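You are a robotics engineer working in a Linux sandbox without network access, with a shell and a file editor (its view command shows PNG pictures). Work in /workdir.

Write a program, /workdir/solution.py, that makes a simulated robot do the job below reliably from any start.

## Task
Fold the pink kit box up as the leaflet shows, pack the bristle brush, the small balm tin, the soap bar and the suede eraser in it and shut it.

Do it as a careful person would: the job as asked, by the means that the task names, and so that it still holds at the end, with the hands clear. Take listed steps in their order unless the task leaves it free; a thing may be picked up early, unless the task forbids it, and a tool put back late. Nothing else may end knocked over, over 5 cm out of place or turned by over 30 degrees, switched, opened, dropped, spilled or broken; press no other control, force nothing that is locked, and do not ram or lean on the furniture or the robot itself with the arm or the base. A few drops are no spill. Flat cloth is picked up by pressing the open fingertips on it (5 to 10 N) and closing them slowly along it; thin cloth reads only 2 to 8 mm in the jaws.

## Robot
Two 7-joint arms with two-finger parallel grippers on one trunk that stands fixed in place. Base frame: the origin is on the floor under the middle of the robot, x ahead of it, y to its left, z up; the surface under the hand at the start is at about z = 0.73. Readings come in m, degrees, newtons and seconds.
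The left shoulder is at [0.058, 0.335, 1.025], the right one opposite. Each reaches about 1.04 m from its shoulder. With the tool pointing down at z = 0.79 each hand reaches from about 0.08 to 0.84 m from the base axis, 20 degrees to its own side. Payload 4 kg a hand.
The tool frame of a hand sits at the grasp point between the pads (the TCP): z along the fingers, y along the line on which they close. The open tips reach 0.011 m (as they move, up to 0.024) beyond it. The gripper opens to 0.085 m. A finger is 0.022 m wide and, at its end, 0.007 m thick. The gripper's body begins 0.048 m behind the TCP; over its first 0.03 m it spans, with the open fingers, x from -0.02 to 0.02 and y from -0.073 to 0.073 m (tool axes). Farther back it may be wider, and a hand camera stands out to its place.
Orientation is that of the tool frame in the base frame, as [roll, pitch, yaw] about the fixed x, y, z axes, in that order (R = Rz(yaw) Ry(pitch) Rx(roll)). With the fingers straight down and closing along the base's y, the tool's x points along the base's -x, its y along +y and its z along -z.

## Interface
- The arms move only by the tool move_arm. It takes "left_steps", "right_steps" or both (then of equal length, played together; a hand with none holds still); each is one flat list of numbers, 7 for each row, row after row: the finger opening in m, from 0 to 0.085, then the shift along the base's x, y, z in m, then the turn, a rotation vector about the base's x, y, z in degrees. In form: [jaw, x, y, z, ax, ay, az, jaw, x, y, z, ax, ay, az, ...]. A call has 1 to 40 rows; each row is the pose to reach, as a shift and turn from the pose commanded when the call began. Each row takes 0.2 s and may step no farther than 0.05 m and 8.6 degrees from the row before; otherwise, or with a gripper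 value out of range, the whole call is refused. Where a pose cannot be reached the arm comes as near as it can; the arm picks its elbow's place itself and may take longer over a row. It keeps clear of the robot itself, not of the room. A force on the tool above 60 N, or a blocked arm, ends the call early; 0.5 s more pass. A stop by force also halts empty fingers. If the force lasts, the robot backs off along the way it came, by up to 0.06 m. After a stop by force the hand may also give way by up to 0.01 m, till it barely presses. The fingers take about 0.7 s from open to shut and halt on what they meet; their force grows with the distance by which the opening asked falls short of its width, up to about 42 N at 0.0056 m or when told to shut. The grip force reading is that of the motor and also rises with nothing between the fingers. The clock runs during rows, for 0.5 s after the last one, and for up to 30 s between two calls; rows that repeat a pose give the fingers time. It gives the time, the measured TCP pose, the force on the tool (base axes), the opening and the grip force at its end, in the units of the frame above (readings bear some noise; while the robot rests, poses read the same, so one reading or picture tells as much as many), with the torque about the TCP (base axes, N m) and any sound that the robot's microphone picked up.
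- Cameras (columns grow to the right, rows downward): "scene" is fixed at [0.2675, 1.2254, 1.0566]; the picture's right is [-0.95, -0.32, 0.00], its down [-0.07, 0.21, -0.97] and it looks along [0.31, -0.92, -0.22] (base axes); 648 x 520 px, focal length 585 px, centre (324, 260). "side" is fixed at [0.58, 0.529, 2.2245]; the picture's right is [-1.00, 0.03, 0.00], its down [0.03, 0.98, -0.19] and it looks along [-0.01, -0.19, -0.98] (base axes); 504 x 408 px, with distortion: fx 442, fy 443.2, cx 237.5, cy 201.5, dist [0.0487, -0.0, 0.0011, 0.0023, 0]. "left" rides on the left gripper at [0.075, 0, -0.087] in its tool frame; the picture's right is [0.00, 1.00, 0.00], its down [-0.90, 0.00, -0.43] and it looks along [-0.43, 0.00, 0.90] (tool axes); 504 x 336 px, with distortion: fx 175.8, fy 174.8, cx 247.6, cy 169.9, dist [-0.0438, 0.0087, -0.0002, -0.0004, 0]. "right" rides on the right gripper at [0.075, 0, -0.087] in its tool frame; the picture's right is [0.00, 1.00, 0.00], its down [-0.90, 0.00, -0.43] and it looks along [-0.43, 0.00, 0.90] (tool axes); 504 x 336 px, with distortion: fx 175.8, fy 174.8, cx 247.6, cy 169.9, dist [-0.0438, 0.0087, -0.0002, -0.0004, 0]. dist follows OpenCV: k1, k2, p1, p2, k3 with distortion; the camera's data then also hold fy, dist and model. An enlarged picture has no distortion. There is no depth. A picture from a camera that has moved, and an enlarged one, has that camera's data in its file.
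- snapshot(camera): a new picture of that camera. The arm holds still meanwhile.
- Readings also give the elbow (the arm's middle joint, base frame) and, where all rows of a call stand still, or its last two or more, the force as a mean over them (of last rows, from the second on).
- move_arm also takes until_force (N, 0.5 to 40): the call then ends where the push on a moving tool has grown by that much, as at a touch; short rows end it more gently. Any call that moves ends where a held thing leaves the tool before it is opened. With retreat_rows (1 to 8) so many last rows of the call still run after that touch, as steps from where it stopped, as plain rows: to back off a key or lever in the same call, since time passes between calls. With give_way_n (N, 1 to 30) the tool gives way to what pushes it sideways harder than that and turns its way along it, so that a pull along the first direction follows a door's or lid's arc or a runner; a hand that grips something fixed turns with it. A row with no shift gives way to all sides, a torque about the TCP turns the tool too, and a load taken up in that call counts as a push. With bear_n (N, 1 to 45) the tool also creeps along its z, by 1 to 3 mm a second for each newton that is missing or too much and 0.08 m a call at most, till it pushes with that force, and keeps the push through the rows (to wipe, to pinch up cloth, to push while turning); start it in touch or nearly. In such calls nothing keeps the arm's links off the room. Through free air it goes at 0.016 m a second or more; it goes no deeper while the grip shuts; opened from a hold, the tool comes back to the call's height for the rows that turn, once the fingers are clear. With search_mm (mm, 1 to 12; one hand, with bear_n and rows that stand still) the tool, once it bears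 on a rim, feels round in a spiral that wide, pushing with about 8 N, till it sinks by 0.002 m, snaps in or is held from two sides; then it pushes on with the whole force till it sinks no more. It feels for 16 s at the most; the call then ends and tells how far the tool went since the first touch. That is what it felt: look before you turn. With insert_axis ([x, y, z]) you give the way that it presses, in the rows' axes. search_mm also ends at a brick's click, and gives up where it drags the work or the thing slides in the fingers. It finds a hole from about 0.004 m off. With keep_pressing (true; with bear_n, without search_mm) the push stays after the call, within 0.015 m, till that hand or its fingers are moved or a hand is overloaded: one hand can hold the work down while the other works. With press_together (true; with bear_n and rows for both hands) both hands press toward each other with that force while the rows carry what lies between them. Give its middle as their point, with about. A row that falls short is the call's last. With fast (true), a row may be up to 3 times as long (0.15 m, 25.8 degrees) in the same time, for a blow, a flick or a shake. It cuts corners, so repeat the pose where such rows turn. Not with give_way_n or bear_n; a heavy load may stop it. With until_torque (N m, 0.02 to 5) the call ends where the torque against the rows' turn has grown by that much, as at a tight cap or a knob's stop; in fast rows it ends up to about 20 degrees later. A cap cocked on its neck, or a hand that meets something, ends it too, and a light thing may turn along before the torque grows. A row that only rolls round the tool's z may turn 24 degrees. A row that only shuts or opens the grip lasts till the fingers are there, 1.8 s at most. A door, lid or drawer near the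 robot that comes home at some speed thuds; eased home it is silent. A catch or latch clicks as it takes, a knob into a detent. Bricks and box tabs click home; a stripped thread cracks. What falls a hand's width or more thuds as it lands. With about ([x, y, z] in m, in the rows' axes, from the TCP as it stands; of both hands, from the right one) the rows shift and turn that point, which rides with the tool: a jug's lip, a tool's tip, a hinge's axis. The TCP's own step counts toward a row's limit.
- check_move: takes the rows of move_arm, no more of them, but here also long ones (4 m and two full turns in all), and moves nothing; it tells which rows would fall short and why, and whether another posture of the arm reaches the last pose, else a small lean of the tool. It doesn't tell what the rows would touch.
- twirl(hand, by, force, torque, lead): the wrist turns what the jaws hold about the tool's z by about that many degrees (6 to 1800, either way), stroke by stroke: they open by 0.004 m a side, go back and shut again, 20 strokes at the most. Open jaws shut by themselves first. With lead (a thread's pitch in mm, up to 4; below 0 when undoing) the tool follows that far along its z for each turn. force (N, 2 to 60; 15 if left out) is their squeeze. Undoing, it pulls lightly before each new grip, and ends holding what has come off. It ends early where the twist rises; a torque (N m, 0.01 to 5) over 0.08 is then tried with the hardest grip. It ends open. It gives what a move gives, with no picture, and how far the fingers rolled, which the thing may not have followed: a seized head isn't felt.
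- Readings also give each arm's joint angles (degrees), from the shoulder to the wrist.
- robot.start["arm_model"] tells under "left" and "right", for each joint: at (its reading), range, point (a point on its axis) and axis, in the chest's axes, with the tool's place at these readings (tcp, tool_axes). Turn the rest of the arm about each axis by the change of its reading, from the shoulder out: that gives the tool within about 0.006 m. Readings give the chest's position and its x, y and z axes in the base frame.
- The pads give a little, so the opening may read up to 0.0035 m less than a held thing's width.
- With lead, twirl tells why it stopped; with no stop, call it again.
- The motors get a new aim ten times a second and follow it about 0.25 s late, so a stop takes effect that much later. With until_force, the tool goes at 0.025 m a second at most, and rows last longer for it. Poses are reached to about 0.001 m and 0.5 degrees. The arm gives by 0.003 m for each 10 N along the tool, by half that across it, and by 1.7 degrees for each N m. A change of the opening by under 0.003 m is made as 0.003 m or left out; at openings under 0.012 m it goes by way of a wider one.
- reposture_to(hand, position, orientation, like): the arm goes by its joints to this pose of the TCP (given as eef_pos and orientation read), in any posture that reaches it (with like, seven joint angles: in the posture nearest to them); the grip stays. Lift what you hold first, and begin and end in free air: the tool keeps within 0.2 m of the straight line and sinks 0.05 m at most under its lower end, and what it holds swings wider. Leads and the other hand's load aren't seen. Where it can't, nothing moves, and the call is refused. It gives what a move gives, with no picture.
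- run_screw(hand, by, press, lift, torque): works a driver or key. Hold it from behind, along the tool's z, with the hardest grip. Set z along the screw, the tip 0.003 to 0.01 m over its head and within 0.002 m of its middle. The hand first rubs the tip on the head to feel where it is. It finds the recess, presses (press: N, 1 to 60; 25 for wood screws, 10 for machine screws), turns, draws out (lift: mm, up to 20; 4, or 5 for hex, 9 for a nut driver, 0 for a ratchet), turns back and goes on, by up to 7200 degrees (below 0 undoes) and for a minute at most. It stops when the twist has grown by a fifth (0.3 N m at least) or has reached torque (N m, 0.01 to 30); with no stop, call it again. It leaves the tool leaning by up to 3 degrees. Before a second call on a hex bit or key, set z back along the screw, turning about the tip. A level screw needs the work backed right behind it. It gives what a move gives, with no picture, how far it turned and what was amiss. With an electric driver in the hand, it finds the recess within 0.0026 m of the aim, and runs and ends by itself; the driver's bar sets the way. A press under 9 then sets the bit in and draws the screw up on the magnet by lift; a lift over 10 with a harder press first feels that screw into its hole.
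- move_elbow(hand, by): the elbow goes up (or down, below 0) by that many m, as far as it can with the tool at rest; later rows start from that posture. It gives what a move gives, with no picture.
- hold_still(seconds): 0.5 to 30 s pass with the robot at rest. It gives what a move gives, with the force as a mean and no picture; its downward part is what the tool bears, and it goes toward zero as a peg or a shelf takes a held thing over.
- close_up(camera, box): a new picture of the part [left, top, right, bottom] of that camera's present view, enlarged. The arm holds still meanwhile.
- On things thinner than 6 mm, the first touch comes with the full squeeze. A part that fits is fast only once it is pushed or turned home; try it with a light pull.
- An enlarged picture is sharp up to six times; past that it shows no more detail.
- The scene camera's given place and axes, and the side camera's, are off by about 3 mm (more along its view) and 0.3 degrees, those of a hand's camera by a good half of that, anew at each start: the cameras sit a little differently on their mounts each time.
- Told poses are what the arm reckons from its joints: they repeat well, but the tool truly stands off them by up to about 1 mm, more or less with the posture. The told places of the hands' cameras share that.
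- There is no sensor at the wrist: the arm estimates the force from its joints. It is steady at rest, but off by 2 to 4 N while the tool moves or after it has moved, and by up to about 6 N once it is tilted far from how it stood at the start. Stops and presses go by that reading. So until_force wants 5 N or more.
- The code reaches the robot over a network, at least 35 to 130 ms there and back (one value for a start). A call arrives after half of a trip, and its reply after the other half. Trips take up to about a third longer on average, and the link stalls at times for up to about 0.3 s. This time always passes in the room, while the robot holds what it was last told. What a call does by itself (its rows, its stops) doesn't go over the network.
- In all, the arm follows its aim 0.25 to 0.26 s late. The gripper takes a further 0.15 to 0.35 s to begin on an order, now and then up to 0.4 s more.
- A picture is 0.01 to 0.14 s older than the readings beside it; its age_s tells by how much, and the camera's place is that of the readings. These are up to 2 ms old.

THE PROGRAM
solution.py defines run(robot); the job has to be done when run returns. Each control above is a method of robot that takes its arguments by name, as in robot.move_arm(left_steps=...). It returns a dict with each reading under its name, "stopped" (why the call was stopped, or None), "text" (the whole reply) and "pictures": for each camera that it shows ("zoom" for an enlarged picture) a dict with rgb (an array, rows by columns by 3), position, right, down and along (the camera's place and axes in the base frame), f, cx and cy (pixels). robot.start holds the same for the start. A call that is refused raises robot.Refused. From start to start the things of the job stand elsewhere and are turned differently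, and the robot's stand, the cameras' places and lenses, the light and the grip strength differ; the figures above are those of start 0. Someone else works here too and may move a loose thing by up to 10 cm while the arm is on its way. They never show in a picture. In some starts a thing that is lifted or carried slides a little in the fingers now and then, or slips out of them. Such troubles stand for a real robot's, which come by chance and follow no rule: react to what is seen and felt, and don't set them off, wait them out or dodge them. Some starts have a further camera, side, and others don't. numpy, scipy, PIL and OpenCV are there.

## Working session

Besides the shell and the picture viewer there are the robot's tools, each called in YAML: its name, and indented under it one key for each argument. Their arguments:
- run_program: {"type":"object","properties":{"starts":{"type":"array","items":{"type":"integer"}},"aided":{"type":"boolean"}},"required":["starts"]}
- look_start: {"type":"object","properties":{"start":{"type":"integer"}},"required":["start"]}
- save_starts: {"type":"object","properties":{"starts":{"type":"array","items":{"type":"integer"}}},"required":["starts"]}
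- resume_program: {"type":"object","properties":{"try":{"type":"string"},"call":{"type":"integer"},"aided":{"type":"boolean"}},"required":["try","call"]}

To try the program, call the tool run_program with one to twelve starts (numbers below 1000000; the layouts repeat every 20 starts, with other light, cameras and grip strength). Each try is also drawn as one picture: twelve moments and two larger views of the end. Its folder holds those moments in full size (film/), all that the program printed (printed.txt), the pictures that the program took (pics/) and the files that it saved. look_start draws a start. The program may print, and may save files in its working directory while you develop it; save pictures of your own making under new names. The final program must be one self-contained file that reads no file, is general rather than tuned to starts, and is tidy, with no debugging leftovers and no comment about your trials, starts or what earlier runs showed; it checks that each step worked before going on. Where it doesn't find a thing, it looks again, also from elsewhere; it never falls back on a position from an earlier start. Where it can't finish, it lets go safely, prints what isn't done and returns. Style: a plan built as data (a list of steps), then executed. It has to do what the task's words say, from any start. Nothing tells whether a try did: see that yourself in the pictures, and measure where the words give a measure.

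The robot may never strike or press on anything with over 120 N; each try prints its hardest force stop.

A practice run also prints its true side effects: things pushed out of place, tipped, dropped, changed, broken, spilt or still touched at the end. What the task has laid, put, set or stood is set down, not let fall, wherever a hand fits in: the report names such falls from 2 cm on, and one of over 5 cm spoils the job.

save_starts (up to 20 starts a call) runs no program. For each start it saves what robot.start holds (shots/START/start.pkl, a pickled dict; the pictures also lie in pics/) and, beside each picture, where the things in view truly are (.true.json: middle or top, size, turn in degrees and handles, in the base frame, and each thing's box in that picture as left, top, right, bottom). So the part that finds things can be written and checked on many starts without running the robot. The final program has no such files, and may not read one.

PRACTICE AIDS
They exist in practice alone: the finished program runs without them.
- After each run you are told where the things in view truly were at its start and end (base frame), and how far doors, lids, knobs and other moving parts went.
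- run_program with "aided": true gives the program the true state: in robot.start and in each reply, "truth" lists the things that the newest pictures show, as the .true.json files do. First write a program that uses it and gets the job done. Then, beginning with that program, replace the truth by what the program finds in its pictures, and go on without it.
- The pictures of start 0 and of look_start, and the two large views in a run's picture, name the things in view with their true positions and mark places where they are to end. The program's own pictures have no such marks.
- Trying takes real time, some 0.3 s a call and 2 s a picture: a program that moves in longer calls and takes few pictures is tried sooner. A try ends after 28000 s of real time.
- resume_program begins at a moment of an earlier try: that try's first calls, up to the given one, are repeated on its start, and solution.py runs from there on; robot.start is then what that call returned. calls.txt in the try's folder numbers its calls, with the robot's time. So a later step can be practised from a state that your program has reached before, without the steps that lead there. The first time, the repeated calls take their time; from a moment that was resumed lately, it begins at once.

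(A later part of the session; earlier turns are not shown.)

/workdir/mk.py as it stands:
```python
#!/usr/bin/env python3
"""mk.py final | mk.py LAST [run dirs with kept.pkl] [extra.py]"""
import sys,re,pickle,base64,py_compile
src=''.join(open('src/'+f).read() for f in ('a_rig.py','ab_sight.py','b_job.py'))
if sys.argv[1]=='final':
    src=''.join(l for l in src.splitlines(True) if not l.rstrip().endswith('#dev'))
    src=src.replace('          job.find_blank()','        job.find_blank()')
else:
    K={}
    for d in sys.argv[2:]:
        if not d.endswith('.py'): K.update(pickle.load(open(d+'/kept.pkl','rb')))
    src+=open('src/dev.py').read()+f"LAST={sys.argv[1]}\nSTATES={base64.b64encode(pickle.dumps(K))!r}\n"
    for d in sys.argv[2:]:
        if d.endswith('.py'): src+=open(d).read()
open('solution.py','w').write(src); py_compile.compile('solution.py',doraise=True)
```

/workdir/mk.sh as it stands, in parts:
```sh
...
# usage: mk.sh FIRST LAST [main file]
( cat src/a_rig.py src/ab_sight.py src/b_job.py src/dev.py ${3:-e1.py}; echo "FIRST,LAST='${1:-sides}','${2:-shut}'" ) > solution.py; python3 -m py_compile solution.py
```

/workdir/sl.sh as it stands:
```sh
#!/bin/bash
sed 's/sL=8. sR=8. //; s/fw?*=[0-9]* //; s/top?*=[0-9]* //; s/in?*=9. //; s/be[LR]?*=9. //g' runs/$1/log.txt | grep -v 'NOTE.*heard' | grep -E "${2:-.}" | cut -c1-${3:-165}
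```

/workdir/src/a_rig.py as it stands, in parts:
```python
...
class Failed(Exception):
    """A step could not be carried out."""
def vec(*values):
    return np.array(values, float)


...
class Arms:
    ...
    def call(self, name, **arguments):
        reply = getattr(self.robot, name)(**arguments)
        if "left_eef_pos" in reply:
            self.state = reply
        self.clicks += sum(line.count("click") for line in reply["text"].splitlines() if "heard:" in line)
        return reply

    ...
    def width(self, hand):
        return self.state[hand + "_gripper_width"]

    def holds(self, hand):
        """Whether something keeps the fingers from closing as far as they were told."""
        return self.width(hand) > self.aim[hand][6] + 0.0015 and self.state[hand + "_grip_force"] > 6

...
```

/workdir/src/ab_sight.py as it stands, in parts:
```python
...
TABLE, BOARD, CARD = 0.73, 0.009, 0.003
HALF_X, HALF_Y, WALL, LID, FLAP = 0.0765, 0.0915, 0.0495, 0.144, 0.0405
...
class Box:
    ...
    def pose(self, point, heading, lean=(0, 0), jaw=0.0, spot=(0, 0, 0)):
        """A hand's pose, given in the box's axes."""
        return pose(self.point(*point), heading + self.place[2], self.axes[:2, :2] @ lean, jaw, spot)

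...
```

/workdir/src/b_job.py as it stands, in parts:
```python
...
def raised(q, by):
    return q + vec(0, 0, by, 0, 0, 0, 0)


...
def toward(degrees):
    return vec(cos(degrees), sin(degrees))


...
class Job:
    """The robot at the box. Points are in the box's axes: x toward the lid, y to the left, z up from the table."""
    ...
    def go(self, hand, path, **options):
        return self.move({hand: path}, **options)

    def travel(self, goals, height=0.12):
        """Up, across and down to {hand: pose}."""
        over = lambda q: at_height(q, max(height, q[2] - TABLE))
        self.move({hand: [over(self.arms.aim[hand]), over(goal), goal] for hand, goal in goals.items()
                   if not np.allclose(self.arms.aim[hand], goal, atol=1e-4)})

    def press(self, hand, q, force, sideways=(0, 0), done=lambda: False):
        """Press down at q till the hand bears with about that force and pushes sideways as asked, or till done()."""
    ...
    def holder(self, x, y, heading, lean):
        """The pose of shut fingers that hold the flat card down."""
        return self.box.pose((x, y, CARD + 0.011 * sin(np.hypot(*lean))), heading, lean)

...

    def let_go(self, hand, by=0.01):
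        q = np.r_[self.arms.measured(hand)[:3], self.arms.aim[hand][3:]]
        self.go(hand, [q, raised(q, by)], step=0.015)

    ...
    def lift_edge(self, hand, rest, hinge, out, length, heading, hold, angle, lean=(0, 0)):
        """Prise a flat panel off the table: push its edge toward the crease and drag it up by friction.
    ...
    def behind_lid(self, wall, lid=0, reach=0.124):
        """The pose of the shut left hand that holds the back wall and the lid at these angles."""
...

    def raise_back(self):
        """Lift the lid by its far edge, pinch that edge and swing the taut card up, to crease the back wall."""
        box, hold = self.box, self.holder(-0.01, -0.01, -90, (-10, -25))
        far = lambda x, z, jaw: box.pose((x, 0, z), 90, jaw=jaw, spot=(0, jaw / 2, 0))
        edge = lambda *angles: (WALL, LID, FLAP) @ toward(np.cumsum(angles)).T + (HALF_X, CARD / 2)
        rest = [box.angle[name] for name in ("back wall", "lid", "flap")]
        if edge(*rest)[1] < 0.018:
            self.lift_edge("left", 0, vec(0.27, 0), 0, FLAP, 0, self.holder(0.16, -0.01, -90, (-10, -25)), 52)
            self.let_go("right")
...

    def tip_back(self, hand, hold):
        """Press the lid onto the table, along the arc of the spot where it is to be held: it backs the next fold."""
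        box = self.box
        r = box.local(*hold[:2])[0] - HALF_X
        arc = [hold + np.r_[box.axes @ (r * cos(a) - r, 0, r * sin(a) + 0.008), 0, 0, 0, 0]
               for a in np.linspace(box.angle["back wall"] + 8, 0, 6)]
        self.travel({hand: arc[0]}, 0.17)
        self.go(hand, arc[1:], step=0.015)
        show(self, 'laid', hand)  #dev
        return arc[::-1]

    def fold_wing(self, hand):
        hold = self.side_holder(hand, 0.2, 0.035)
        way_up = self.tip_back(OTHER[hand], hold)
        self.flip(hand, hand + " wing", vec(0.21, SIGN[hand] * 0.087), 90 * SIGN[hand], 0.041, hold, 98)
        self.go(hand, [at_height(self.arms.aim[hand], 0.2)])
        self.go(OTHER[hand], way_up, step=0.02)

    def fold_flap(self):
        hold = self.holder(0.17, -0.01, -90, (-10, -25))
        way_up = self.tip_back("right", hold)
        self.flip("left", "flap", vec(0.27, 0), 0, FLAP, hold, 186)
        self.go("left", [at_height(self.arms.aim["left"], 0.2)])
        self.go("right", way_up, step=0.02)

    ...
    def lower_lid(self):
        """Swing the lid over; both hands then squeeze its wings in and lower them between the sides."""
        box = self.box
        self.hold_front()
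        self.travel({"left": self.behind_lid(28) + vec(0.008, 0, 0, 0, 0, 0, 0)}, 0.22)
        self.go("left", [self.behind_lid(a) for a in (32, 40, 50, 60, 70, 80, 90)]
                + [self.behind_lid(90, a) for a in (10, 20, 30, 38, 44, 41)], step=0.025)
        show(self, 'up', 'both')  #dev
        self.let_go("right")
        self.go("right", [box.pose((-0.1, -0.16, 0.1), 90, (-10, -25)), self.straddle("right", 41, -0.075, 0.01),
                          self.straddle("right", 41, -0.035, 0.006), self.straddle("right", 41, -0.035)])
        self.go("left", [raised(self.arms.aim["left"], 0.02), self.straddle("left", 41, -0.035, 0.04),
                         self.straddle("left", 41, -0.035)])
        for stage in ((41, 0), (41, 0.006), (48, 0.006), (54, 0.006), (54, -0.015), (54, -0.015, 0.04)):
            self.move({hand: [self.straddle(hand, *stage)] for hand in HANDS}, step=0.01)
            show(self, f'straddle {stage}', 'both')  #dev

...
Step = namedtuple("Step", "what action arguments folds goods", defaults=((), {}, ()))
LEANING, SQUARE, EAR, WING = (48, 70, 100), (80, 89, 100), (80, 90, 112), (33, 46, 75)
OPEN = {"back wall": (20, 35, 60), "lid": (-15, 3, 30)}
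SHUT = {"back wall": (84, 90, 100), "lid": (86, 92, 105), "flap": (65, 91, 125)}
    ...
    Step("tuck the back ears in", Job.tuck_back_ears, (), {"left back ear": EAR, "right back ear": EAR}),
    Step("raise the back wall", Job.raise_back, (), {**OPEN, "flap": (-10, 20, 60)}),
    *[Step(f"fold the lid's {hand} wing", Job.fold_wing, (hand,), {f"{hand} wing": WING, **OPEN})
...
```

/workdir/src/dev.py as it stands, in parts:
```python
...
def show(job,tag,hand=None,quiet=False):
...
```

```bash
cd /workdir; for s in 143 148 149; do echo "== $s"; grep -B7 -A9 'not in the fingers' runs/081_start$s/log.txt | grep -v 'np.float' | sed 's/sL.*box/box/' | cut -c1-150; done
```

```text
== 143
suede eraser []
[267] seek suede eraser [ 403. -180.] yaw 85 len 54 f0.05 err [ 1. -0.] 0
[269] hover suede eraser [ 402.  -181.3] yaw 85 len 55 f0.04 err [-0.  -1.3] 0
   approach suede eraser [(-95, 52)]
[271] touch 8.8: beL?=95 beR=93 top=81 bw?=28 lid?=8 wL=45 wR=46 flap?=91 box 442,122,-1 |r z9 e0,0,0 F-0,1,1
[272] grip suede eraser w=22.8 g=0.0: beL?=95 beR=93 top=81 bw?=28 lid?=8 wL=45 wR=46 flap?=91 box 442,122,-1 |r z12 e-0,1,0 F-0,-0,-1
[273] grip suede eraser w=12.0 g=0.0: beL?=95 beR=93 top=81 bw?=28 lid?=8 wL=45 wR=46 flap?=91 box 442,122,-1 |r z11 e-0,1,-0 F-0,-0,-1
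   PRINT pack the suede eraser: the suede eraser is not in the fingers
[280] seek suede eraser [ 454.9 -236.4] yaw 84 len 54 f0.03 err [-0.1  1.6] -1
[282] hover suede eraser [ 455.2 -239.4] yaw 84 len 56 f0.04 err [ 0.2 -1.4] -1
   approach suede eraser [(-96, 52)]
[284] touch 8.5: beL=95 beR=93 top?=81 bw?=28 lid?=8 wL=45 wR=46 flap=91 box 442,122,-1 |r z8 e0,0,0 F0,0,1
[285] grip suede eraser w=28.0 g=17.4: beL=95 beR=93 top?=81 bw?=28 lid?=8 wL=45 wR=46 flap=91 box 442,122,-1 |r z12 e0,0,0 F0,2,-1
   carry 0.019 1000
[287] down: beL=95 beR=93 top=81 bw=28 lid?=8 wL?=45 wR?=46 flap?=91 box 442,122,-1 |r z6 e0,0,0 F0,0,1
[291] == pack suede eraser t=535 [441.1 121.5  -1. ] m0.89  err [-0.5 -0.2 -0.1] J l64,78,25 r25,119,30
== 148
small balm tin []
[242] seek small balm tin [ 480.3 -144.8] yaw 90 len 41 f0.07 err [0.3 0.2] 0
[244] hover small balm tin [ 479.3 -144.8] yaw 135 len 42 f0.14 err [-0.7  0.2] 45
   approach small balm tin [(4, 74), (-26, 74), (34, 74), (-56, 74), (-86, 74), (-116, 74)]
[246] touch 8.6: beL?=92 beR=92 top=82 bw=28 lid?=8 wL=46 wR=46 flap?=91 box 440,110,4 |r z9 e0,0,0 F1,1,2
[247] grip small balm tin w=45.1 g=0.1: beL?=92 beR=92 top=82 bw=28 lid?=8 wL=46 wR=46 flap?=91 box 440,110,4 |r z11 e0,-0,-0 F1,0,-1
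[248] grip small balm tin w=13.2 g=0.1: beL?=92 beR=92 top=82 bw=28 lid?=8 wL=46 wR=46 flap?=91 box 440,110,4 |r z11 e0,-1,-0 F1,0,-2
   PRINT pack the small balm tin: the small balm tin is not in the fingers
[255] seek small balm tin [ 539.5 -149.8] yaw 90 len 41 f0.05 err [1.5 1.2] 0
[257] hover small balm tin [ 537.5 -150.3] yaw 90 len 43 f0.14 err [-0.5  0.7] 0
   approach small balm tin [(4, 74), (-26, 74), (34, 74), (-56, 74), (-86, 74), (-116, 74)]
[259] touch 8.7: beL?=92 beR=92 top=82 bw=28 lid=8 wL=46 wR=46 flap?=91 box 440,110,4 |r z9 e0,0,0 F2,0,1
[260] grip small balm tin w=49.9 g=16.4: beL?=92 beR=92 top=82 bw=28 lid=8 wL=46 wR=46 flap?=91 box 440,110,4 |r z12 e-0,-1,0 F2,0,-2
   carry 0.019 71
[262] down: beL=92 beR=92 top=82 bw=28 lid=8 wL?=46 wR?=46 flap?=91 box 440,110,4 |r z6 e0,0,0 F2,1,1
[266] == pack small balm tin t=482 [440.4 110.8   3.4] m0.94  err [ 0.7  1.1 -0.1] J l62,83,25 r32,107,23
== 149
small balm tin []
[247] seek small balm tin [530.4   4.8] yaw 45 len 40 f0.04 err [ 0.4 -0.2] -45
[249] hover small balm tin [529.4   4.8] yaw 90 len 42 f0.12 err [-0.6 -0.2] 0
   approach small balm tin [(0, 74), (-30, 74), (30, 74), (-60, 74), (-90, 74), (-120, 74)]
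[251] touch 8.4: beL?=92 beR=93 top=81 bw=22 lid=7 wL?=46 wR=45 flap=91 box 438,270,0 |l z9 e0,0,0 F-1,-1,2
[252] grip small balm tin w=45.1 g=0.1: beL?=92 beR=93 top=81 bw=22 lid=7 wL?=46 wR=45 flap=91 box 438,270,0 |l z10 e-0,-0,-1 F-1,-1,-0
[253] grip small balm tin w=13.7 g=0.1: beL?=92 beR=93 top=81 bw=22 lid=7 wL?=46 wR=45 flap=91 box 438,270,0 |l z11 e-0,0,-0 F-1,-1,-1
   PRINT pack the small balm tin: the small balm tin is not in the fingers
[260] seek small balm tin [575.1 -18.6] yaw 180 len 41 f0.07 err [0.1 0.4] -90
[262] hover small balm tin [575.1 -19.1] yaw 180 len 42 f0.10 err [ 0.1 -0.1] -90
   approach small balm tin [(0, 74), (-30, 69), (30, 74), (-60, 74), (-90, 74), (-120, 74)]
[264] touch 8.7: beL?=92 beR=93 top=81 bw=22 lid=7 wL?=46 wR=45 flap=91 box 438,270,0 |l z9 e0,0,0 F-1,1,2
[265] grip small balm tin w=50.4 g=20.3: beL?=92 beR=93 top=81 bw=22 lid=7 wL?=46 wR=45 flap=91 box 438,270,0 |l z12 e0,0,1 F0,0,2
   carry 0.046 44
[267] down: beL=92 beR=93 top=81 bw=22 lid?=7 wL?=46 wR?=45 flap?=91 box 438,270,0 |l z7 e0,0,0 F-0,-1,1
[271] == pack small balm tin t=514 [436.8 269.7   0. ] m0.94  err [-0.9 -0.6  0.3] J l22,72,35 r72,117,38
```

```bash
cd /workdir; for s in 149 147 143; do echo "== $s"; ./sl.sh 081_start$s '' 175 | sed -n '/== tuck_back/,/== fold_flap/p' | sed 's/in=10. //'; done
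```

```text
== 149
[146] == tuck_back_ears  t=277 [439.1 273.4  -2.2] m0.98 beL=95/93 beR=94/94 err [-0.5 -0.4  0. ] J l31,84,21 r61,132,50
[156] edge lag=16.2 shift=-7.5,-0.2: flap=13 box 435,272,-1 |l z9 e16,2,11 F27,1,1 |r z5 e-2,12,32 F-14,-3,32
[158] flip: flap=28 box 435,272,-1 |l z23 e-0,0,1 F-1,-2,-1
[160] astride: flap=28 box 436,272,-1 |l z30 e0,0,1 F1,-0,-0
[165] lift: lid=25 flap=61 box 437,272,-1 |l z131 e-0,-0,2 F3,-2,0
[166] pinch w=0.0032: lid=27 flap=60 box 437,272,-1 |l z129 e0,-0,2 F1,-1,1 |r z5 e5,5,25 F-2,-4,29
[168] arc: bw=75 lid?=27 flap=15 box 437,273,-1 |l z220 e-1,-4,3 F0,-6,1 |r z5 e6,5,25 F-2,-4,29
[174] == raise_back  t=325 [436.4 271.5  -0.8] m0.98 bw=26/26 lid=11/11 flap=31/31 err [-0.3 -0.2  0.2] J l63,97,14 r21,118,61
[176] laid: sL?=89 sR=89 bw=25 lid=7 flap=31 box 444,272,-1 tilt 25 |l z13 e0,1,0 F-0,-1,0
[185] edge lag=20.0 shift=-2.0,1.6: bw=25 lid=7 flap=31 box 449,271,-1 tilt 31 |l z4 e10,8,26 F0,7,39 |r z1 e2,-20,1 F-10,-28,8
[187] flip: bw=25 lid=7 wR=20 flap=31 box 450,271,0 tilt 31 |r z21 e0,-0,2 F-0,-2,-0
[189] over: bw=25 lid=7 wR=93 flap=31 box 450,271,0 tilt 31 |r z36 e1,-3,1 F0,-6,-2
[195] == fold_wing right t=358 [437.1 270.1  -0.2] m0.98 bw=25/24 lid=7/8 wR=45/46 err [-0.2 -0.5  0.1] J l51,70,19 r73,121,41
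[197] laid: bw=23 lid=7 wR=46 flap=31 box 444,270,0 tilt 23 |r z15 e1,-1,2 F1,-1,0
[206] edge lag=25.6 shift=-0.7,-0.0: bw=24 lid=6 wR=46 flap=31 box 449,270,0 tilt 30 |l z0 e-1,26,1 F1,27,-1 |r z5 e11,0,32 F1,-10,32
[208] flip: bw=24 lid=6 wL=18 wR=46 flap=31 box 449,270,0 tilt 30 |l z18 e-0,-1,0 F-1,-2,-0
[210] over: bw=24 lid=6 wL=93 wR=46 flap=31 box 449,270,0 tilt 30 |l z33 e-1,3,-0 F-1,4,-1
[216] == fold_wing left t=391 [437.1 269.9  -0.1] m0.98 bw=24/23 lid=7/8 wL=45/46 err [-0.2 -0.4  0.1] J l50,85,12 r63,117,53
[218] laid: bw=23 lid=8 wL=46 wR=46 flap=31 box 443,270,0 tilt 21 |r z14 e1,-0,1 F-1,-2,1
[226] over: bw=23 lid=7 wL=46 wR=46 flap=172 box 449,270,0 tilt 30 |l z6 e-0,0,7 F-3,-0,10
[232] == fold_flap  t=422 [437.  270.   -0.1] m0.98 bw=22/22 lid=8/7 flap=92/91 err [-0.3 -0.3  0.2] J l62,70,17 r44,116,55
== 147
[149] == tuck_back_ears  t=278 [441.  170.9  -0.2] m0.98 beL=94/93 beR=95/94 err [-0.  -0.7  0.2] J l35,81,44 r49,129,26
[158] edge lag=16.1 shift=-4.0,-0.1: flap=9 box 440,171,1 |l z6 e16,5,8 F27,1,1 |r z4 e1,10,32 F-12,-1,39
[160] flip: flap=26 box 440,171,1 |l z22 e1,-0,0 F-0,1,-0
[162] astride: flap=26 box 440,170,1 |l z30 e1,-1,0 F-0,-0,1
[167] lift: lid=27 flap=55 box 440,171,1 |l z130 e1,-0,1 F2,-2,1
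[168] pinch w=0.0031: lid=33 flap=50 box 440,171,1 |l z128 e1,0,-0 F-0,0,1 |r z4 e5,5,20 F-2,-0,30
[170] arc: bw=88 lid?=33 flap=-13 box 440,171,1 |l z218 e1,-3,1 F1,-6,-4 |r z4 e5,5,20 F-2,0,30
[176] == raise_back  t=325 [440.4 170.    0.9] m0.98 bw=30/30 lid=13/13 flap=15/13 err [ 0.4 -0.6  0.3] J l65,102,24 r2,117,32
[178] laid: sL?=88 sR=88 in?=102 bw=29 lid=7 flap=13 box 451,171,1 tilt 30 |l z13 e1,0,-0 F-1,-0,-1
[187] edge lag=22.5 shift=-1.7,0.1: in?=102 bw=29 lid=7 flap=13 box 457,170,1 tilt 36 |l z4 e12,6,27 F-2,9,38 |r z-0 e1,-23,1 F-10,-27,11
[189] flip: in?=102 bw=29 lid=7 wR=12 flap=13 box 457,170,1 tilt 36 |r z17 e0,-0,-1 F-1,1,2
[191] over: bw=29 lid=7 wR=93 flap=13 box 457,170,1 tilt 36 |r z33 e1,-3,-1 F0,-3,4
[197] == fold_wing right t=357 [440.8 168.9   1.3] m0.98 bw=28/28 lid=8/8 wR=46/46 err [-0.2 -0.7  0.1] J l52,74,42 r64,119,21
[199] laid: bw=28 lid=8 wR=46 flap=13 box 451,170,1 tilt 29 |r z14 e-0,-1,0 F-0,1,3
[208] edge lag=23.9 shift=-1.5,-0.0: bw=28 lid=8 wR=46 flap=13 box 457,170,1 tilt 36 |l z-0 e-0,24,1 F-2,26,3 |r z4 e10,-2,32 F-2,-9,38
[210] flip: bw=28 lid=8 wL=16 wR=46 flap=13 box 457,170,1 tilt 36 |l z17 e1,-0,-0 F-0,0,1
[212] over: bw=28 lid=8 wL=95 wR=46 flap=13 box 457,170,1 tilt 36 |l z32 e0,3,-1 F0,4,-1
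   RESYNC left [ 1.4 -0.  -1.8]
[218] == fold_wing left t=389 [441.  168.9   1.5] m0.98 bw=27/27 lid=9/9 wL=47/46 err [-0.  -0.7  0.3] J l52,83,24 r51,115,32
[220] laid: bw=27 lid=9 wL=46 wR=46 flap=13 box 449,170,1 tilt 26 |r z14 e-0,-0,0 F-1,1,2
[228] over: bw=28 lid=7 wL=46 wR=46 flap=172 box 456,170,1 tilt 35 |l z6 e-1,0,7 F-2,0,9
[234] == fold_flap  t=421 [441.2 168.9   1.4] m0.97 bw=26/26 lid=10/9 flap=92/91 err [ 0.2 -0.8  0.2] J l64,75,24 r30,115,32
== 143
[143] == tuck_back_ears  t=273 [439.5 123.3  -1. ] m0.98 beL=96/96 beR=95/94 err [-0.1  0.5 -0.1] J l38,82,52 r45,124,27
[151] edge lag=16.1 shift=-1.0,1.2: flap=16 box 443,124,0 |l z12 e16,3,12 F27,-0,4 |r z4 e2,7,32 F-12,-4,41
[153] flip: flap=29 box 443,124,0 |l z24 e-1,0,1 F-0,-0,-1
[155] astride: flap=29 box 442,123,0 |l z29 e0,0,-0 F-0,-1,1
[159] lift: lid=30 flap=53 box 442,123,0 |l z130 e-0,-0,2 F2,-4,3
[160] pinch w=0.0032: lid=29 flap=47 box 442,123,0 |l z127 e-1,0,-1 F-2,-1,1 |r z4 e4,4,18 F-0,0,28
[162] arc: sL?=89 sR=89 bw=91 lid=11 flap=-14 box 443,124,0 tilt 4 |l z217 e2,-1,-0 F4,-5,-12 |r z8 e5,4,22 F-3,-4,34
[168] == raise_back  t=316 [444.  123.4  -0.6] m0.98 bw=36/34 lid=10/12 flap=10/9 err [ 0.   0.1 -0.1] J l64,103,26 r-2,112,35
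[170] laid: sL?=89 sR=89 bw=30 lid=7 flap=9 box 456,123,-1 tilt 31 |l z13 e1,0,-1 F-2,-0,0
[179] edge lag=23.1 shift=-1.9,0.2: bw=30 lid=6 flap=9 box 460,123,0 tilt 37 |l z5 e11,6,27 F-2,8,38 |r z-1 e-0,-23,1 F-8,-27,8
[181] flip: bw=30 lid=6 wR=13 flap=9 box 461,123,0 tilt 37 |r z19 e-0,-1,1 F1,1,-1
[183] over: bw=30 lid=6 wR=93 flap=9 box 461,123,0 tilt 37 |r z34 e0,-3,1 F-2,-5,3
[189] == fold_wing right t=349 [444.6 122.5  -0.2] m0.98 bw=30/29 lid=7/8 wR=45/46 err [-0.  -0.1  0. ] J l54,76,47 r62,115,22
[191] laid: bw=29 lid=7 wR=46 flap=9 box 455,123,0 tilt 29 |r z14 e-0,1,0 F-0,0,0
[200] edge lag=25.8 shift=-1.8,0.6: bw=29 lid=6 wR=46 flap=9 box 460,123,0 tilt 36 |l z1 e0,26,1 F-6,27,5 |r z4 e10,-1,31 F-3,-9,37
[202] flip: bw=29 lid=6 wL=16 wR=46 flap=9 box 460,123,0 tilt 36 |l z18 e1,-0,-0 F1,-1,0
[204] over: bw=29 lid=6 wL=92 wR=46 flap=9 box 460,123,0 tilt 36 |l z34 e0,4,-0 F-0,2,1
[210] == fold_wing left t=384 [444.7 122.4  -0.2] m0.98 bw=29/28 lid=8/7 wL=46/45 err [ 0.1 -0.3  0.1] J l55,84,27 r49,111,35
[212] laid: bw=28 lid=7 wL=45 wR=46 flap=9 box 453,123,0 tilt 27 |r z13 e1,-0,-1 F0,0,1
[220] over: bw=29 lid=6 wL=45 wR=46 flap=172 box 460,123,0 tilt 35 |l z7 e0,-0,6 F-4,1,9
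[226] == fold_flap  t=415 [444.4 122.6  -0.2] m0.98 bw=28/28 lid=8/7 flap=91/91 err [-0.6 -0.1 -0.2] J l65,77,27 r26,110,36
```

```bash
cd /workdir; ls runs/081_start149/pics | grep scene; ls runs/081_start147/pics | grep scene; cat mont.py crop.py | head -30
```

```text
000_scene.json
000_scene.png
202_scene.json
202_scene.png
000_scene.json
000_scene.png
205_scene.json
205_scene.png
import sys,cv2,numpy as np
def mont(files,out,cols=3,w=None,scale=1):
    ims=[cv2.imread(f) for f in files]
    ims=[cv2.resize(i,None,fx=scale,fy=scale,interpolation=cv2.INTER_CUBIC if scale>1 else cv2.INTER_AREA) for i in ims]
    H=max(i.shape[0] for i in ims);W=max(i.shape[1] for i in ims)
    rows=(len(ims)+cols-1)//cols
    M=np.zeros((rows*H,cols*W,3),np.uint8)
    for k,i in enumerate(ims):
        cv2.putText(i,files[k].split('/')[-1],(3,15),0,0.5,(0,255,255),1)
        M[k//cols*H:k//cols*H+i.shape[0],k%cols*W:k%cols*W+i.shape[1]]=i
    cv2.imwrite(out,M)
if __name__=='__main__':
    mont(sys.argv[4:],sys.argv[1],int(sys.argv[2]),scale=float(sys.argv[3]))
import sys,cv2,numpy as np
d,x0,y0,x1,y1=sys.argv[1],*map(int,sys.argv[2:6])
T=[]
for k in sys.argv[6:]:
    im=cv2.resize(cv2.imread(f'{d}/pics/{k}_scene.png')[y0:y1,x0:x1],None,fx=1.5,fy=1.5,interpolation=cv2.INTER_CUBIC); cv2.putText(im,k,(3,15),0,.5,(0,255,255),1); T.append(im)
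while len(T)%4: T.append(T[0]*0)
cv2.imwrite('v/a.png',np.vstack([np.hstack(T[i:i+4]) for i in range(0,len(T),4)]))
```

```bash
cd /workdir; python3 - <<'E'
import cv2,numpy as np
a=cv2.imread('runs/081_start149/pics/202_scene.png'); b=cv2.imread('runs/081_start147/pics/205_scene.png')
f=lambda i: cv2.resize(i[150:450,100:450],None,fx=1.6,fy=1.6,interpolation=cv2.INTER_CUBIC)
cv2.imwrite('v/a.png',np.hstack([f(a),f(b)]))
E
```

```text
(no output)
```

View /workdir/v/a.png

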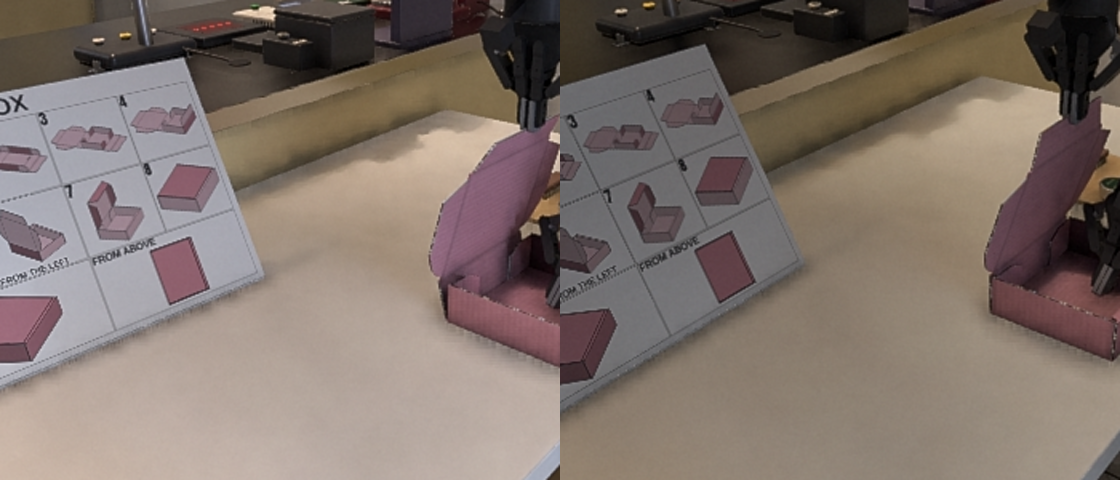

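```bash
cd /workdir; python3 - <<'E'
p='src/b_job.py'; s=open(p).read()
old=s[s.index('    def raise_back(self):'):s.index('    def tip_back(self')]
new='''    def lift_lid_edge(self):
        """Prise the lid's far edge off the table, so that a finger gets behind it."""
        self.lift_edge("left", 0, vec(0.27, 0), 0, FLAP, 0, self.lid_holder(0.16), 52)
        self.let_go("right")

    def raise_back(self):
        """Lift the lid by its far edge, pinch that edge and swing the taut card up, to crease the back wall."""
        box, hold = self.box, self.lid_holder(-0.01)
        far = lambda x, z, jaw: box.pose((x, 0, z), 90, jaw=jaw, spot=(0, jaw / 2, 0))
        edge = lambda angles: (WALL, LID, FLAP) @ toward(np.cumsum(angles)).T + (HALF_X, CARD / 2)
        rest = [box.angle[name] for name in ("back wall", "lid", "flap")]
        x, z = edge(rest)
        bite = min(z - 0.004, 0.018)
        held = lambda angles, jaw: far(*(edge(angles) - (CARD / 2, bite)), jaw)
        self.travel({"right": raised(hold, 0.008), "left": far(x + 0.011, z + 0.01, 0.05)}, z + 0.06)
        show(self, 'astride', 'left')  #dev
        self.press("right", hold, 30)
        bends = np.linspace(rest, (10, 30, 50), 7)
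        self.go("left", [far(x + 0.011, z - bite, 0.05)] + [held(angles, 0.05) for angles in bends], step=0.015)
        show(self, 'lift', 'left')  #dev
        self.go("left", [held(bends[-1], jaw) for jaw in (0.04, 0.03, 0.02, 0.01, 0, 0, 0)])
        show(self, f'pinch w={self.arms.width("left")}', 'both')  #dev
        if not self.arms.holds("left"):
            raise Failed("the lid's edge is not in the fingers")
        arc = [raised(held((wall, lid, 90 - wall - lid), 0), 0.002)
               for wall, lid in ((25, 20), (40, 10), (55, 0), (70, 0), (82, 0), (90, 6), (90, 16))]
        self.go("left", arc, step=0.02)
        self.arms.call("snapshot", camera="scene"); show(self, 'arc', 'both')  #dev
        self.go("left", arc[::-1], step=0.025)
        self.go("left", [held((30, 10, 20), 0.05)] * 3 + [far(0.275, 0.2, 0.05)])
        self.let_go("right")

'''
s=s.replace(old,new)
s=s.replace('''    def let_go(self, hand, by=0.01):''','''    def lid_holder(self, x):
        """The pose in which the right hand holds the card while the left one works at the lid's far edge."""
        return self.holder(x, -0.01, -90, (-10, -25))

    def let_go(self, hand, by=0.01):''')
s=s.replace('''        hold = self.holder(0.17, -0.01, -90, (-10, -25))
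        way_up''','''        """Crease the flap right over, so that it springs back to square."""
        hold = self.lid_holder(0.17)
        way_up''')
s=s.replace('''    def fold_wing(self, hand):
''','''    def fold_wing(self, hand):
        """Crease a wing against the lid, which the other hand holds flat on the table."""
''')
s=s.replace('''        self.travel({"left": self.behind_lid(28) + vec(0.008, 0, 0, 0, 0, 0, 0)}, 0.22)''','''        self.travel({"left": self.behind_lid(min(28, box.angle["back wall"])) + vec(0.008, 0, 0, 0, 0, 0, 0)}, 0.22)''')
s=s.replace('''OPEN = {"back wall": (20, 35, 60), "lid": (-15, 3, 30)}''','''OPEN = {"back wall": (14, 29, 60), "lid": (-15, 8, 30)}''')
s=s.replace('''    Step("raise the back wall", Job.raise_back, (), {**OPEN, "flap": (-10, 20, 60)}),''','''    Step("lift the lid's far edge", Job.lift_lid_edge, (), {"flap": (17, 27, 70)}),
    Step("raise the back wall", Job.raise_back, (), {**OPEN, "back wall": (22, 31, 60), "flap": (-10, 12, 60)}),''')
open(p,'w').write(s)
E
./mk.py 99
```

```text
(no output)
```

run_program:
  starts: [151,152,153,154,155,156,157,158,159,160,169]
  aided: true

```text
start 151: the program ran to its end; ended at 595 s after 322 calls; force stops 0; side effects: none; picture: runs/082_start151/film.png
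truly, at the start (base frame, m): pink kit box middle [0.435, 0.155, 0.731], turned -90.0 degrees; bristle brush middle [0.505, -0.16, 0.749], turned -90.0 degrees; pink kit box inside top [0.437, 0.155, 0.733], turned -90.0 degrees; small balm tin middle [0.43, -0.095, 0.748], turned -90.0 degrees; soap bar middle [0.425, -0.188, 0.748], turned -86.0 degrees; suede eraser middle [0.352, -0.13, 0.747], turned -95.0 degrees; goods board middle [0.43, -0.14, 0.734], turned -90.0 degrees; pink kit box left back ear middle [0.536, 0.271, 0.731], turned to 0.0 degrees (shut 90.0, open 0.0); pink kit box back wall middle [0.537, 0.155, 0.731], turned to -0.0 degrees (shut 90.0, open 0.0); pink kit box left side middle [0.435, 0.271, 0.731], turned to 0.0 degrees (shut 90.0, open 0.0); pink kit box left lid wing middle [0.636, 0.261, 0.731], turned to 0.0 degrees (shut 90.0, open 0.0); pink kit box lid middle [0.633, 0.155, 0.731], turned to 0.0 degrees (shut 90.0, open 0.0); pink kit box left front ear middle [0.333, 0.271, 0.731], turned to -0.0 degrees (shut 90.0, open 0.0); pink kit box front wall middle [0.334, 0.155, 0.731], turned to -0.0 degrees (shut 90.0, open 0.0); pink kit box right back ear middle [0.536, 0.039, 0.731], turned to 0.0 degrees (shut 90.0, open 0.0); pink kit box right side middle [0.435, 0.039, 0.731], turned to 0.0 degrees (shut 90.0, open 0.0)
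truly, at the end (base frame, m): pink kit box middle [0.436, 0.154, 0.731], turned -89.0 degrees; bristle brush middle [0.466, 0.189, 0.743], turned -90.0 degrees; pink kit box inside top [0.438, 0.154, 0.733], turned -89.0 degrees; small balm tin middle [0.41, 0.189, 0.742], turned -90.0 degrees; soap bar middle [0.417, 0.098, 0.742], turned -89.0 degrees; suede eraser middle [0.469, 0.109, 0.741], turned -89.0 degrees; pink kit box left lid wing middle [0.437, 0.241, 0.758], turned to 87.8 degrees (shut 90.0, open 0.0); pink kit box left back ear middle [0.509, 0.219, 0.756], turned to 89.8 degrees (shut 90.0, open 0.0); pink kit box right lid wing middle [0.44, 0.066, 0.758], turned to 87.8 degrees (shut 90.0, open 0.0); pink kit box right back ear middle [0.51, 0.09, 0.756], turned to 89.8 degrees (shut 90.0, open 0.0); pink kit box left side middle [0.435, 0.245, 0.756], turned to 89.5 degrees (shut 90.0, open 0.0); pink kit box lid middle [0.441, 0.154, 0.777], turned to 92.3 degrees (shut 90.0, open 0.0); pink kit box right side middle [0.437, 0.062, 0.756], turned to 89.5 degrees (shut 90.0, open 0.0); pink kit box back wall middle [0.513, 0.155, 0.756], turned to 90.3 degrees (shut 90.0, open 0.0); pink kit box wall top middle [0.363, 0.153, 0.781], turned to 86.6 degrees (shut 90.0, open 0.0); pink kit box left front ear middle [0.362, 0.215, 0.756], turned to 89.6 degrees (shut 90.0, open 0.0)
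truly, parts that move: pink kit box left back ear turns from 90 (shut) to 0 (open) degrees: 0 at the start, -4.6 to 172 on the way, 89.8 at the end; pink kit box back wall turns from 90 (shut) to 0 (open) degrees: -0 at the start, -2.5 to 90.6 on the way, 90.3 at the end; pink kit box left side turns from 90 (shut) to 0 (open) degrees: 0 at the start, 0 to 137.2 on the way, 89.5 at the end; pink kit box left lid wing turns from 90 (shut) to 0 (open) degrees: 0 at the start, 0 to 94.7 on the way, 87.8 at the end; pink kit box lid turns from 90 (shut) to 0 (open) degrees: 0 at the start, 0 to 92.3 on the way, 92.3 at the end; pink kit box left front ear turns from 90 (shut) to 0 (open) degrees: -0 at the start, -4.6 to 171.9 on the way, 89.6 at the end; pink kit box front wall turns from 90 (shut) to 0 (open) degrees: -0 at the start, -0.1 to 90.7 on the way, 89.4 at the end; pink kit box right back ear turns from 90 (shut) to 0 (open) degrees: 0 at the start, -4.8 to 172 on the way, 89.8 at the end
The box is folded, packed and shut.

start 152: the program ran to its end; ended at 636 s after 328 calls; force stops 0; side effects: none; picture: runs/082_start152/film.png
truly, at the start (base frame, m): pink kit box middle [0.498, 0.112, 0.731], turned -93.0 degrees; bristle brush middle [0.555, -0.21, 0.749], turned -90.0 degrees; pink kit box inside top [0.499, 0.112, 0.733], turned -93.0 degrees; small balm tin middle [0.48, -0.145, 0.748], turned -90.0 degrees; soap bar middle [0.475, -0.238, 0.748], turned -86.0 degrees; suede eraser middle [0.402, -0.18, 0.747], turned -95.0 degrees; pink kit box back wall middle [0.599, 0.106, 0.731], turned to -0.0 degrees (shut 90.0, open 0.0); pink kit box left side middle [0.504, 0.228, 0.731], turned to 0.0 degrees (shut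 90.0, open 0.0); pink kit box right side middle [0.492, -0.004, 0.731], turned to 0.0 degrees (shut 90.0, open 0.0); goods board middle [0.48, -0.19, 0.734], turned -90.0 degrees; pink kit box left back ear middle [0.605, 0.222, 0.731], turned to 0.0 degrees (shut 90.0, open 0.0); pink kit box front wall middle [0.397, 0.117, 0.731], turned to -0.0 degrees (shut 90.0, open 0.0); pink kit box right back ear middle [0.592, -0.009, 0.731], turned to 0.0 degrees (shut 90.0, open 0.0); pink kit box wall top middle [0.369, 0.119, 0.731], turned to -0.0 degrees (shut 90.0, open 0.0); pink kit box lid middle [0.695, 0.101, 0.731], turned to 0.0 degrees (shut 90.0, open 0.0); pink kit box left front ear middle [0.402, 0.233, 0.731], turned to -0.0 degrees (shut 90.0, open 0.0)
truly, at the end (base frame, m): pink kit box middle [0.438, 0.118, 0.731], turned -93.0 degrees; bristle brush middle [0.472, 0.15, 0.743], turned -93.0 degrees; pink kit box inside top [0.439, 0.118, 0.733], turned -93.0 degrees; small balm tin middle [0.417, 0.157, 0.742], turned -90.0 degrees; soap bar middle [0.416, 0.081, 0.742], turned -93.0 degrees; suede eraser middle [0.467, 0.065, 0.741], turned -93.0 degrees; pink kit box right lid wing middle [0.436, 0.03, 0.758], turned to 87.8 degrees (shut 90.0, open 0.0); pink kit box left lid wing middle [0.445, 0.205, 0.758], turned to 87.8 degrees (shut 90.0, open 0.0); pink kit box left back ear middle [0.514, 0.178, 0.756], turned to 89.6 degrees (shut 90.0, open 0.0); pink kit box lid middle [0.443, 0.117, 0.777], turned to 92.9 degrees (shut 90.0, open 0.0); pink kit box right side middle [0.433, 0.026, 0.756], turned to 89.5 degrees (shut 90.0, open 0.0); pink kit box left side middle [0.442, 0.209, 0.756], turned to 89.5 degrees (shut 90.0, open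 0.0); pink kit box back wall middle [0.514, 0.114, 0.756], turned to 89.7 degrees (shut 90.0, open 0.0); pink kit box wall top middle [0.364, 0.121, 0.781], turned to 86.6 degrees (shut 90.0, open 0.0); pink kit box left front ear middle [0.368, 0.184, 0.756], turned to 89.6 degrees (shut 90.0, open 0.0); pink kit box inner wall middle [0.368, 0.121, 0.757], turned to 92.6 degrees (shut 90.0, open 0.0)
truly, parts that move: pink kit box back wall turns from 90 (shut) to 0 (open) degrees: -0 at the start, -0.8 to 90.6 on the way, 89.7 at the end; pink kit box left side turns from 90 (shut) to 0 (open) degrees: 0 at the start, 0 to 136.7 on the way, 89.5 at the end; pink kit box right side turns from 90 (shut) to 0 (open) degrees: 0 at the start, 0 to 137 on the way, 89.5 at the end; pink kit box left back ear turns from 90 (shut) to 0 (open) degrees: 0 at the start, -3.8 to 172 on the way, 89.6 at the end; pink kit box front wall turns from 90 (shut) to 0 (open) degrees: -0 at the start, -0.1 to 90.7 on the way, 89.4 at the end; pink kit box right back ear turns from 90 (shut) to 0 (open) degrees: 0 at the start, -4.3 to 172 on the way, 89.6 at the end; pink kit box wall top turns from 90 (shut) to 0 (open) degrees: -0 at the start, -0 to 88 on the way, 86.6 at the end; pink kit box lid turns from 90 (shut) to 0 (open) degrees: 0 at the start, 0 to 92.9 on the way, 92.9 at the end
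The box is folded, packed and shut.

start 153: the program ran to its end; ended at 640 s after 343 calls; force stops 0; side effects: none; picture: runs/082_start153/film.png
truly, at the start (base frame, m): pink kit box middle [0.452, 0.161, 0.731], turned -92.0 degrees; bristle brush middle [0.505, -0.16, 0.749], turned -90.0 degrees; pink kit box inside top [0.454, 0.161, 0.733], turned -92.0 degrees; small balm tin middle [0.43, -0.095, 0.748], turned -90.0 degrees; soap bar middle [0.425, -0.188, 0.748], turned -86.0 degrees; suede eraser middle [0.352, -0.13, 0.747], turned -95.0 degrees; goods board middle [0.43, -0.14, 0.734], turned -90.0 degrees; pink kit box front wall middle [0.351, 0.164, 0.731], turned to -0.0 degrees (shut 90.0, open 0.0); pink kit box right side middle [0.449, 0.045, 0.731], turned to 0.0 degrees (shut 90.0, open 0.0); pink kit box wall top middle [0.323, 0.165, 0.731], turned to -0.0 degrees (shut 90.0, open 0.0); pink kit box back wall middle [0.553, 0.159, 0.731], turned to -0.0 degrees (shut 90.0, open 0.0); pink kit box left side middle [0.455, 0.277, 0.731], turned to 0.0 degrees (shut 90.0, open 0.0); pink kit box right front ear middle [0.347, 0.048, 0.731], turned to -0.0 degrees (shut 90.0, open 0.0); pink kit box inner wall middle [0.296, 0.166, 0.731], turned to 0.0 degrees (shut 90.0, open 0.0); pink kit box right back ear middle [0.55, 0.043, 0.731], turned to 0.0 degrees (shut 90.0, open 0.0); pink kit box left front ear middle [0.353, 0.28, 0.731], turned to -0.0 degrees (shut 90.0, open 0.0)
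truly, at the end (base frame, m): pink kit box middle [0.435, 0.158, 0.731], turned -90.0 degrees; bristle brush middle [0.467, 0.192, 0.743], turned -90.0 degrees; pink kit box inside top [0.437, 0.158, 0.733], turned -90.0 degrees; small balm tin middle [0.411, 0.195, 0.742], turned -91.0 degrees; soap bar middle [0.415, 0.119, 0.742], turned -90.0 degrees; suede eraser middle [0.468, 0.113, 0.741], turned -90.0 degrees; pink kit box left lid wing middle [0.438, 0.246, 0.758], turned to 87.8 degrees (shut 90.0, open 0.0); pink kit box right lid wing middle [0.437, 0.07, 0.758], turned to 87.8 degrees (shut 90.0, open 0.0); pink kit box left back ear middle [0.508, 0.222, 0.756], turned to 92.1 degrees (shut 90.0, open 0.0); pink kit box right back ear middle [0.508, 0.093, 0.756], turned to 89.8 degrees (shut 90.0, open 0.0); pink kit box left side middle [0.435, 0.25, 0.756], turned to 89.6 degrees (shut 90.0, open 0.0); pink kit box right side middle [0.435, 0.066, 0.756], turned to 89.5 degrees (shut 90.0, open 0.0); pink kit box lid middle [0.44, 0.158, 0.777], turned to 92.2 degrees (shut 90.0, open 0.0); pink kit box back wall middle [0.512, 0.158, 0.756], turned to 90.4 degrees (shut 90.0, open 0.0); pink kit box wall top middle [0.362, 0.158, 0.781], turned to 86.1 degrees (shut 90.0, open 0.0); pink kit box left front ear middle [0.362, 0.22, 0.756], turned to 89.6 degrees (shut 90.0, open 0.0)
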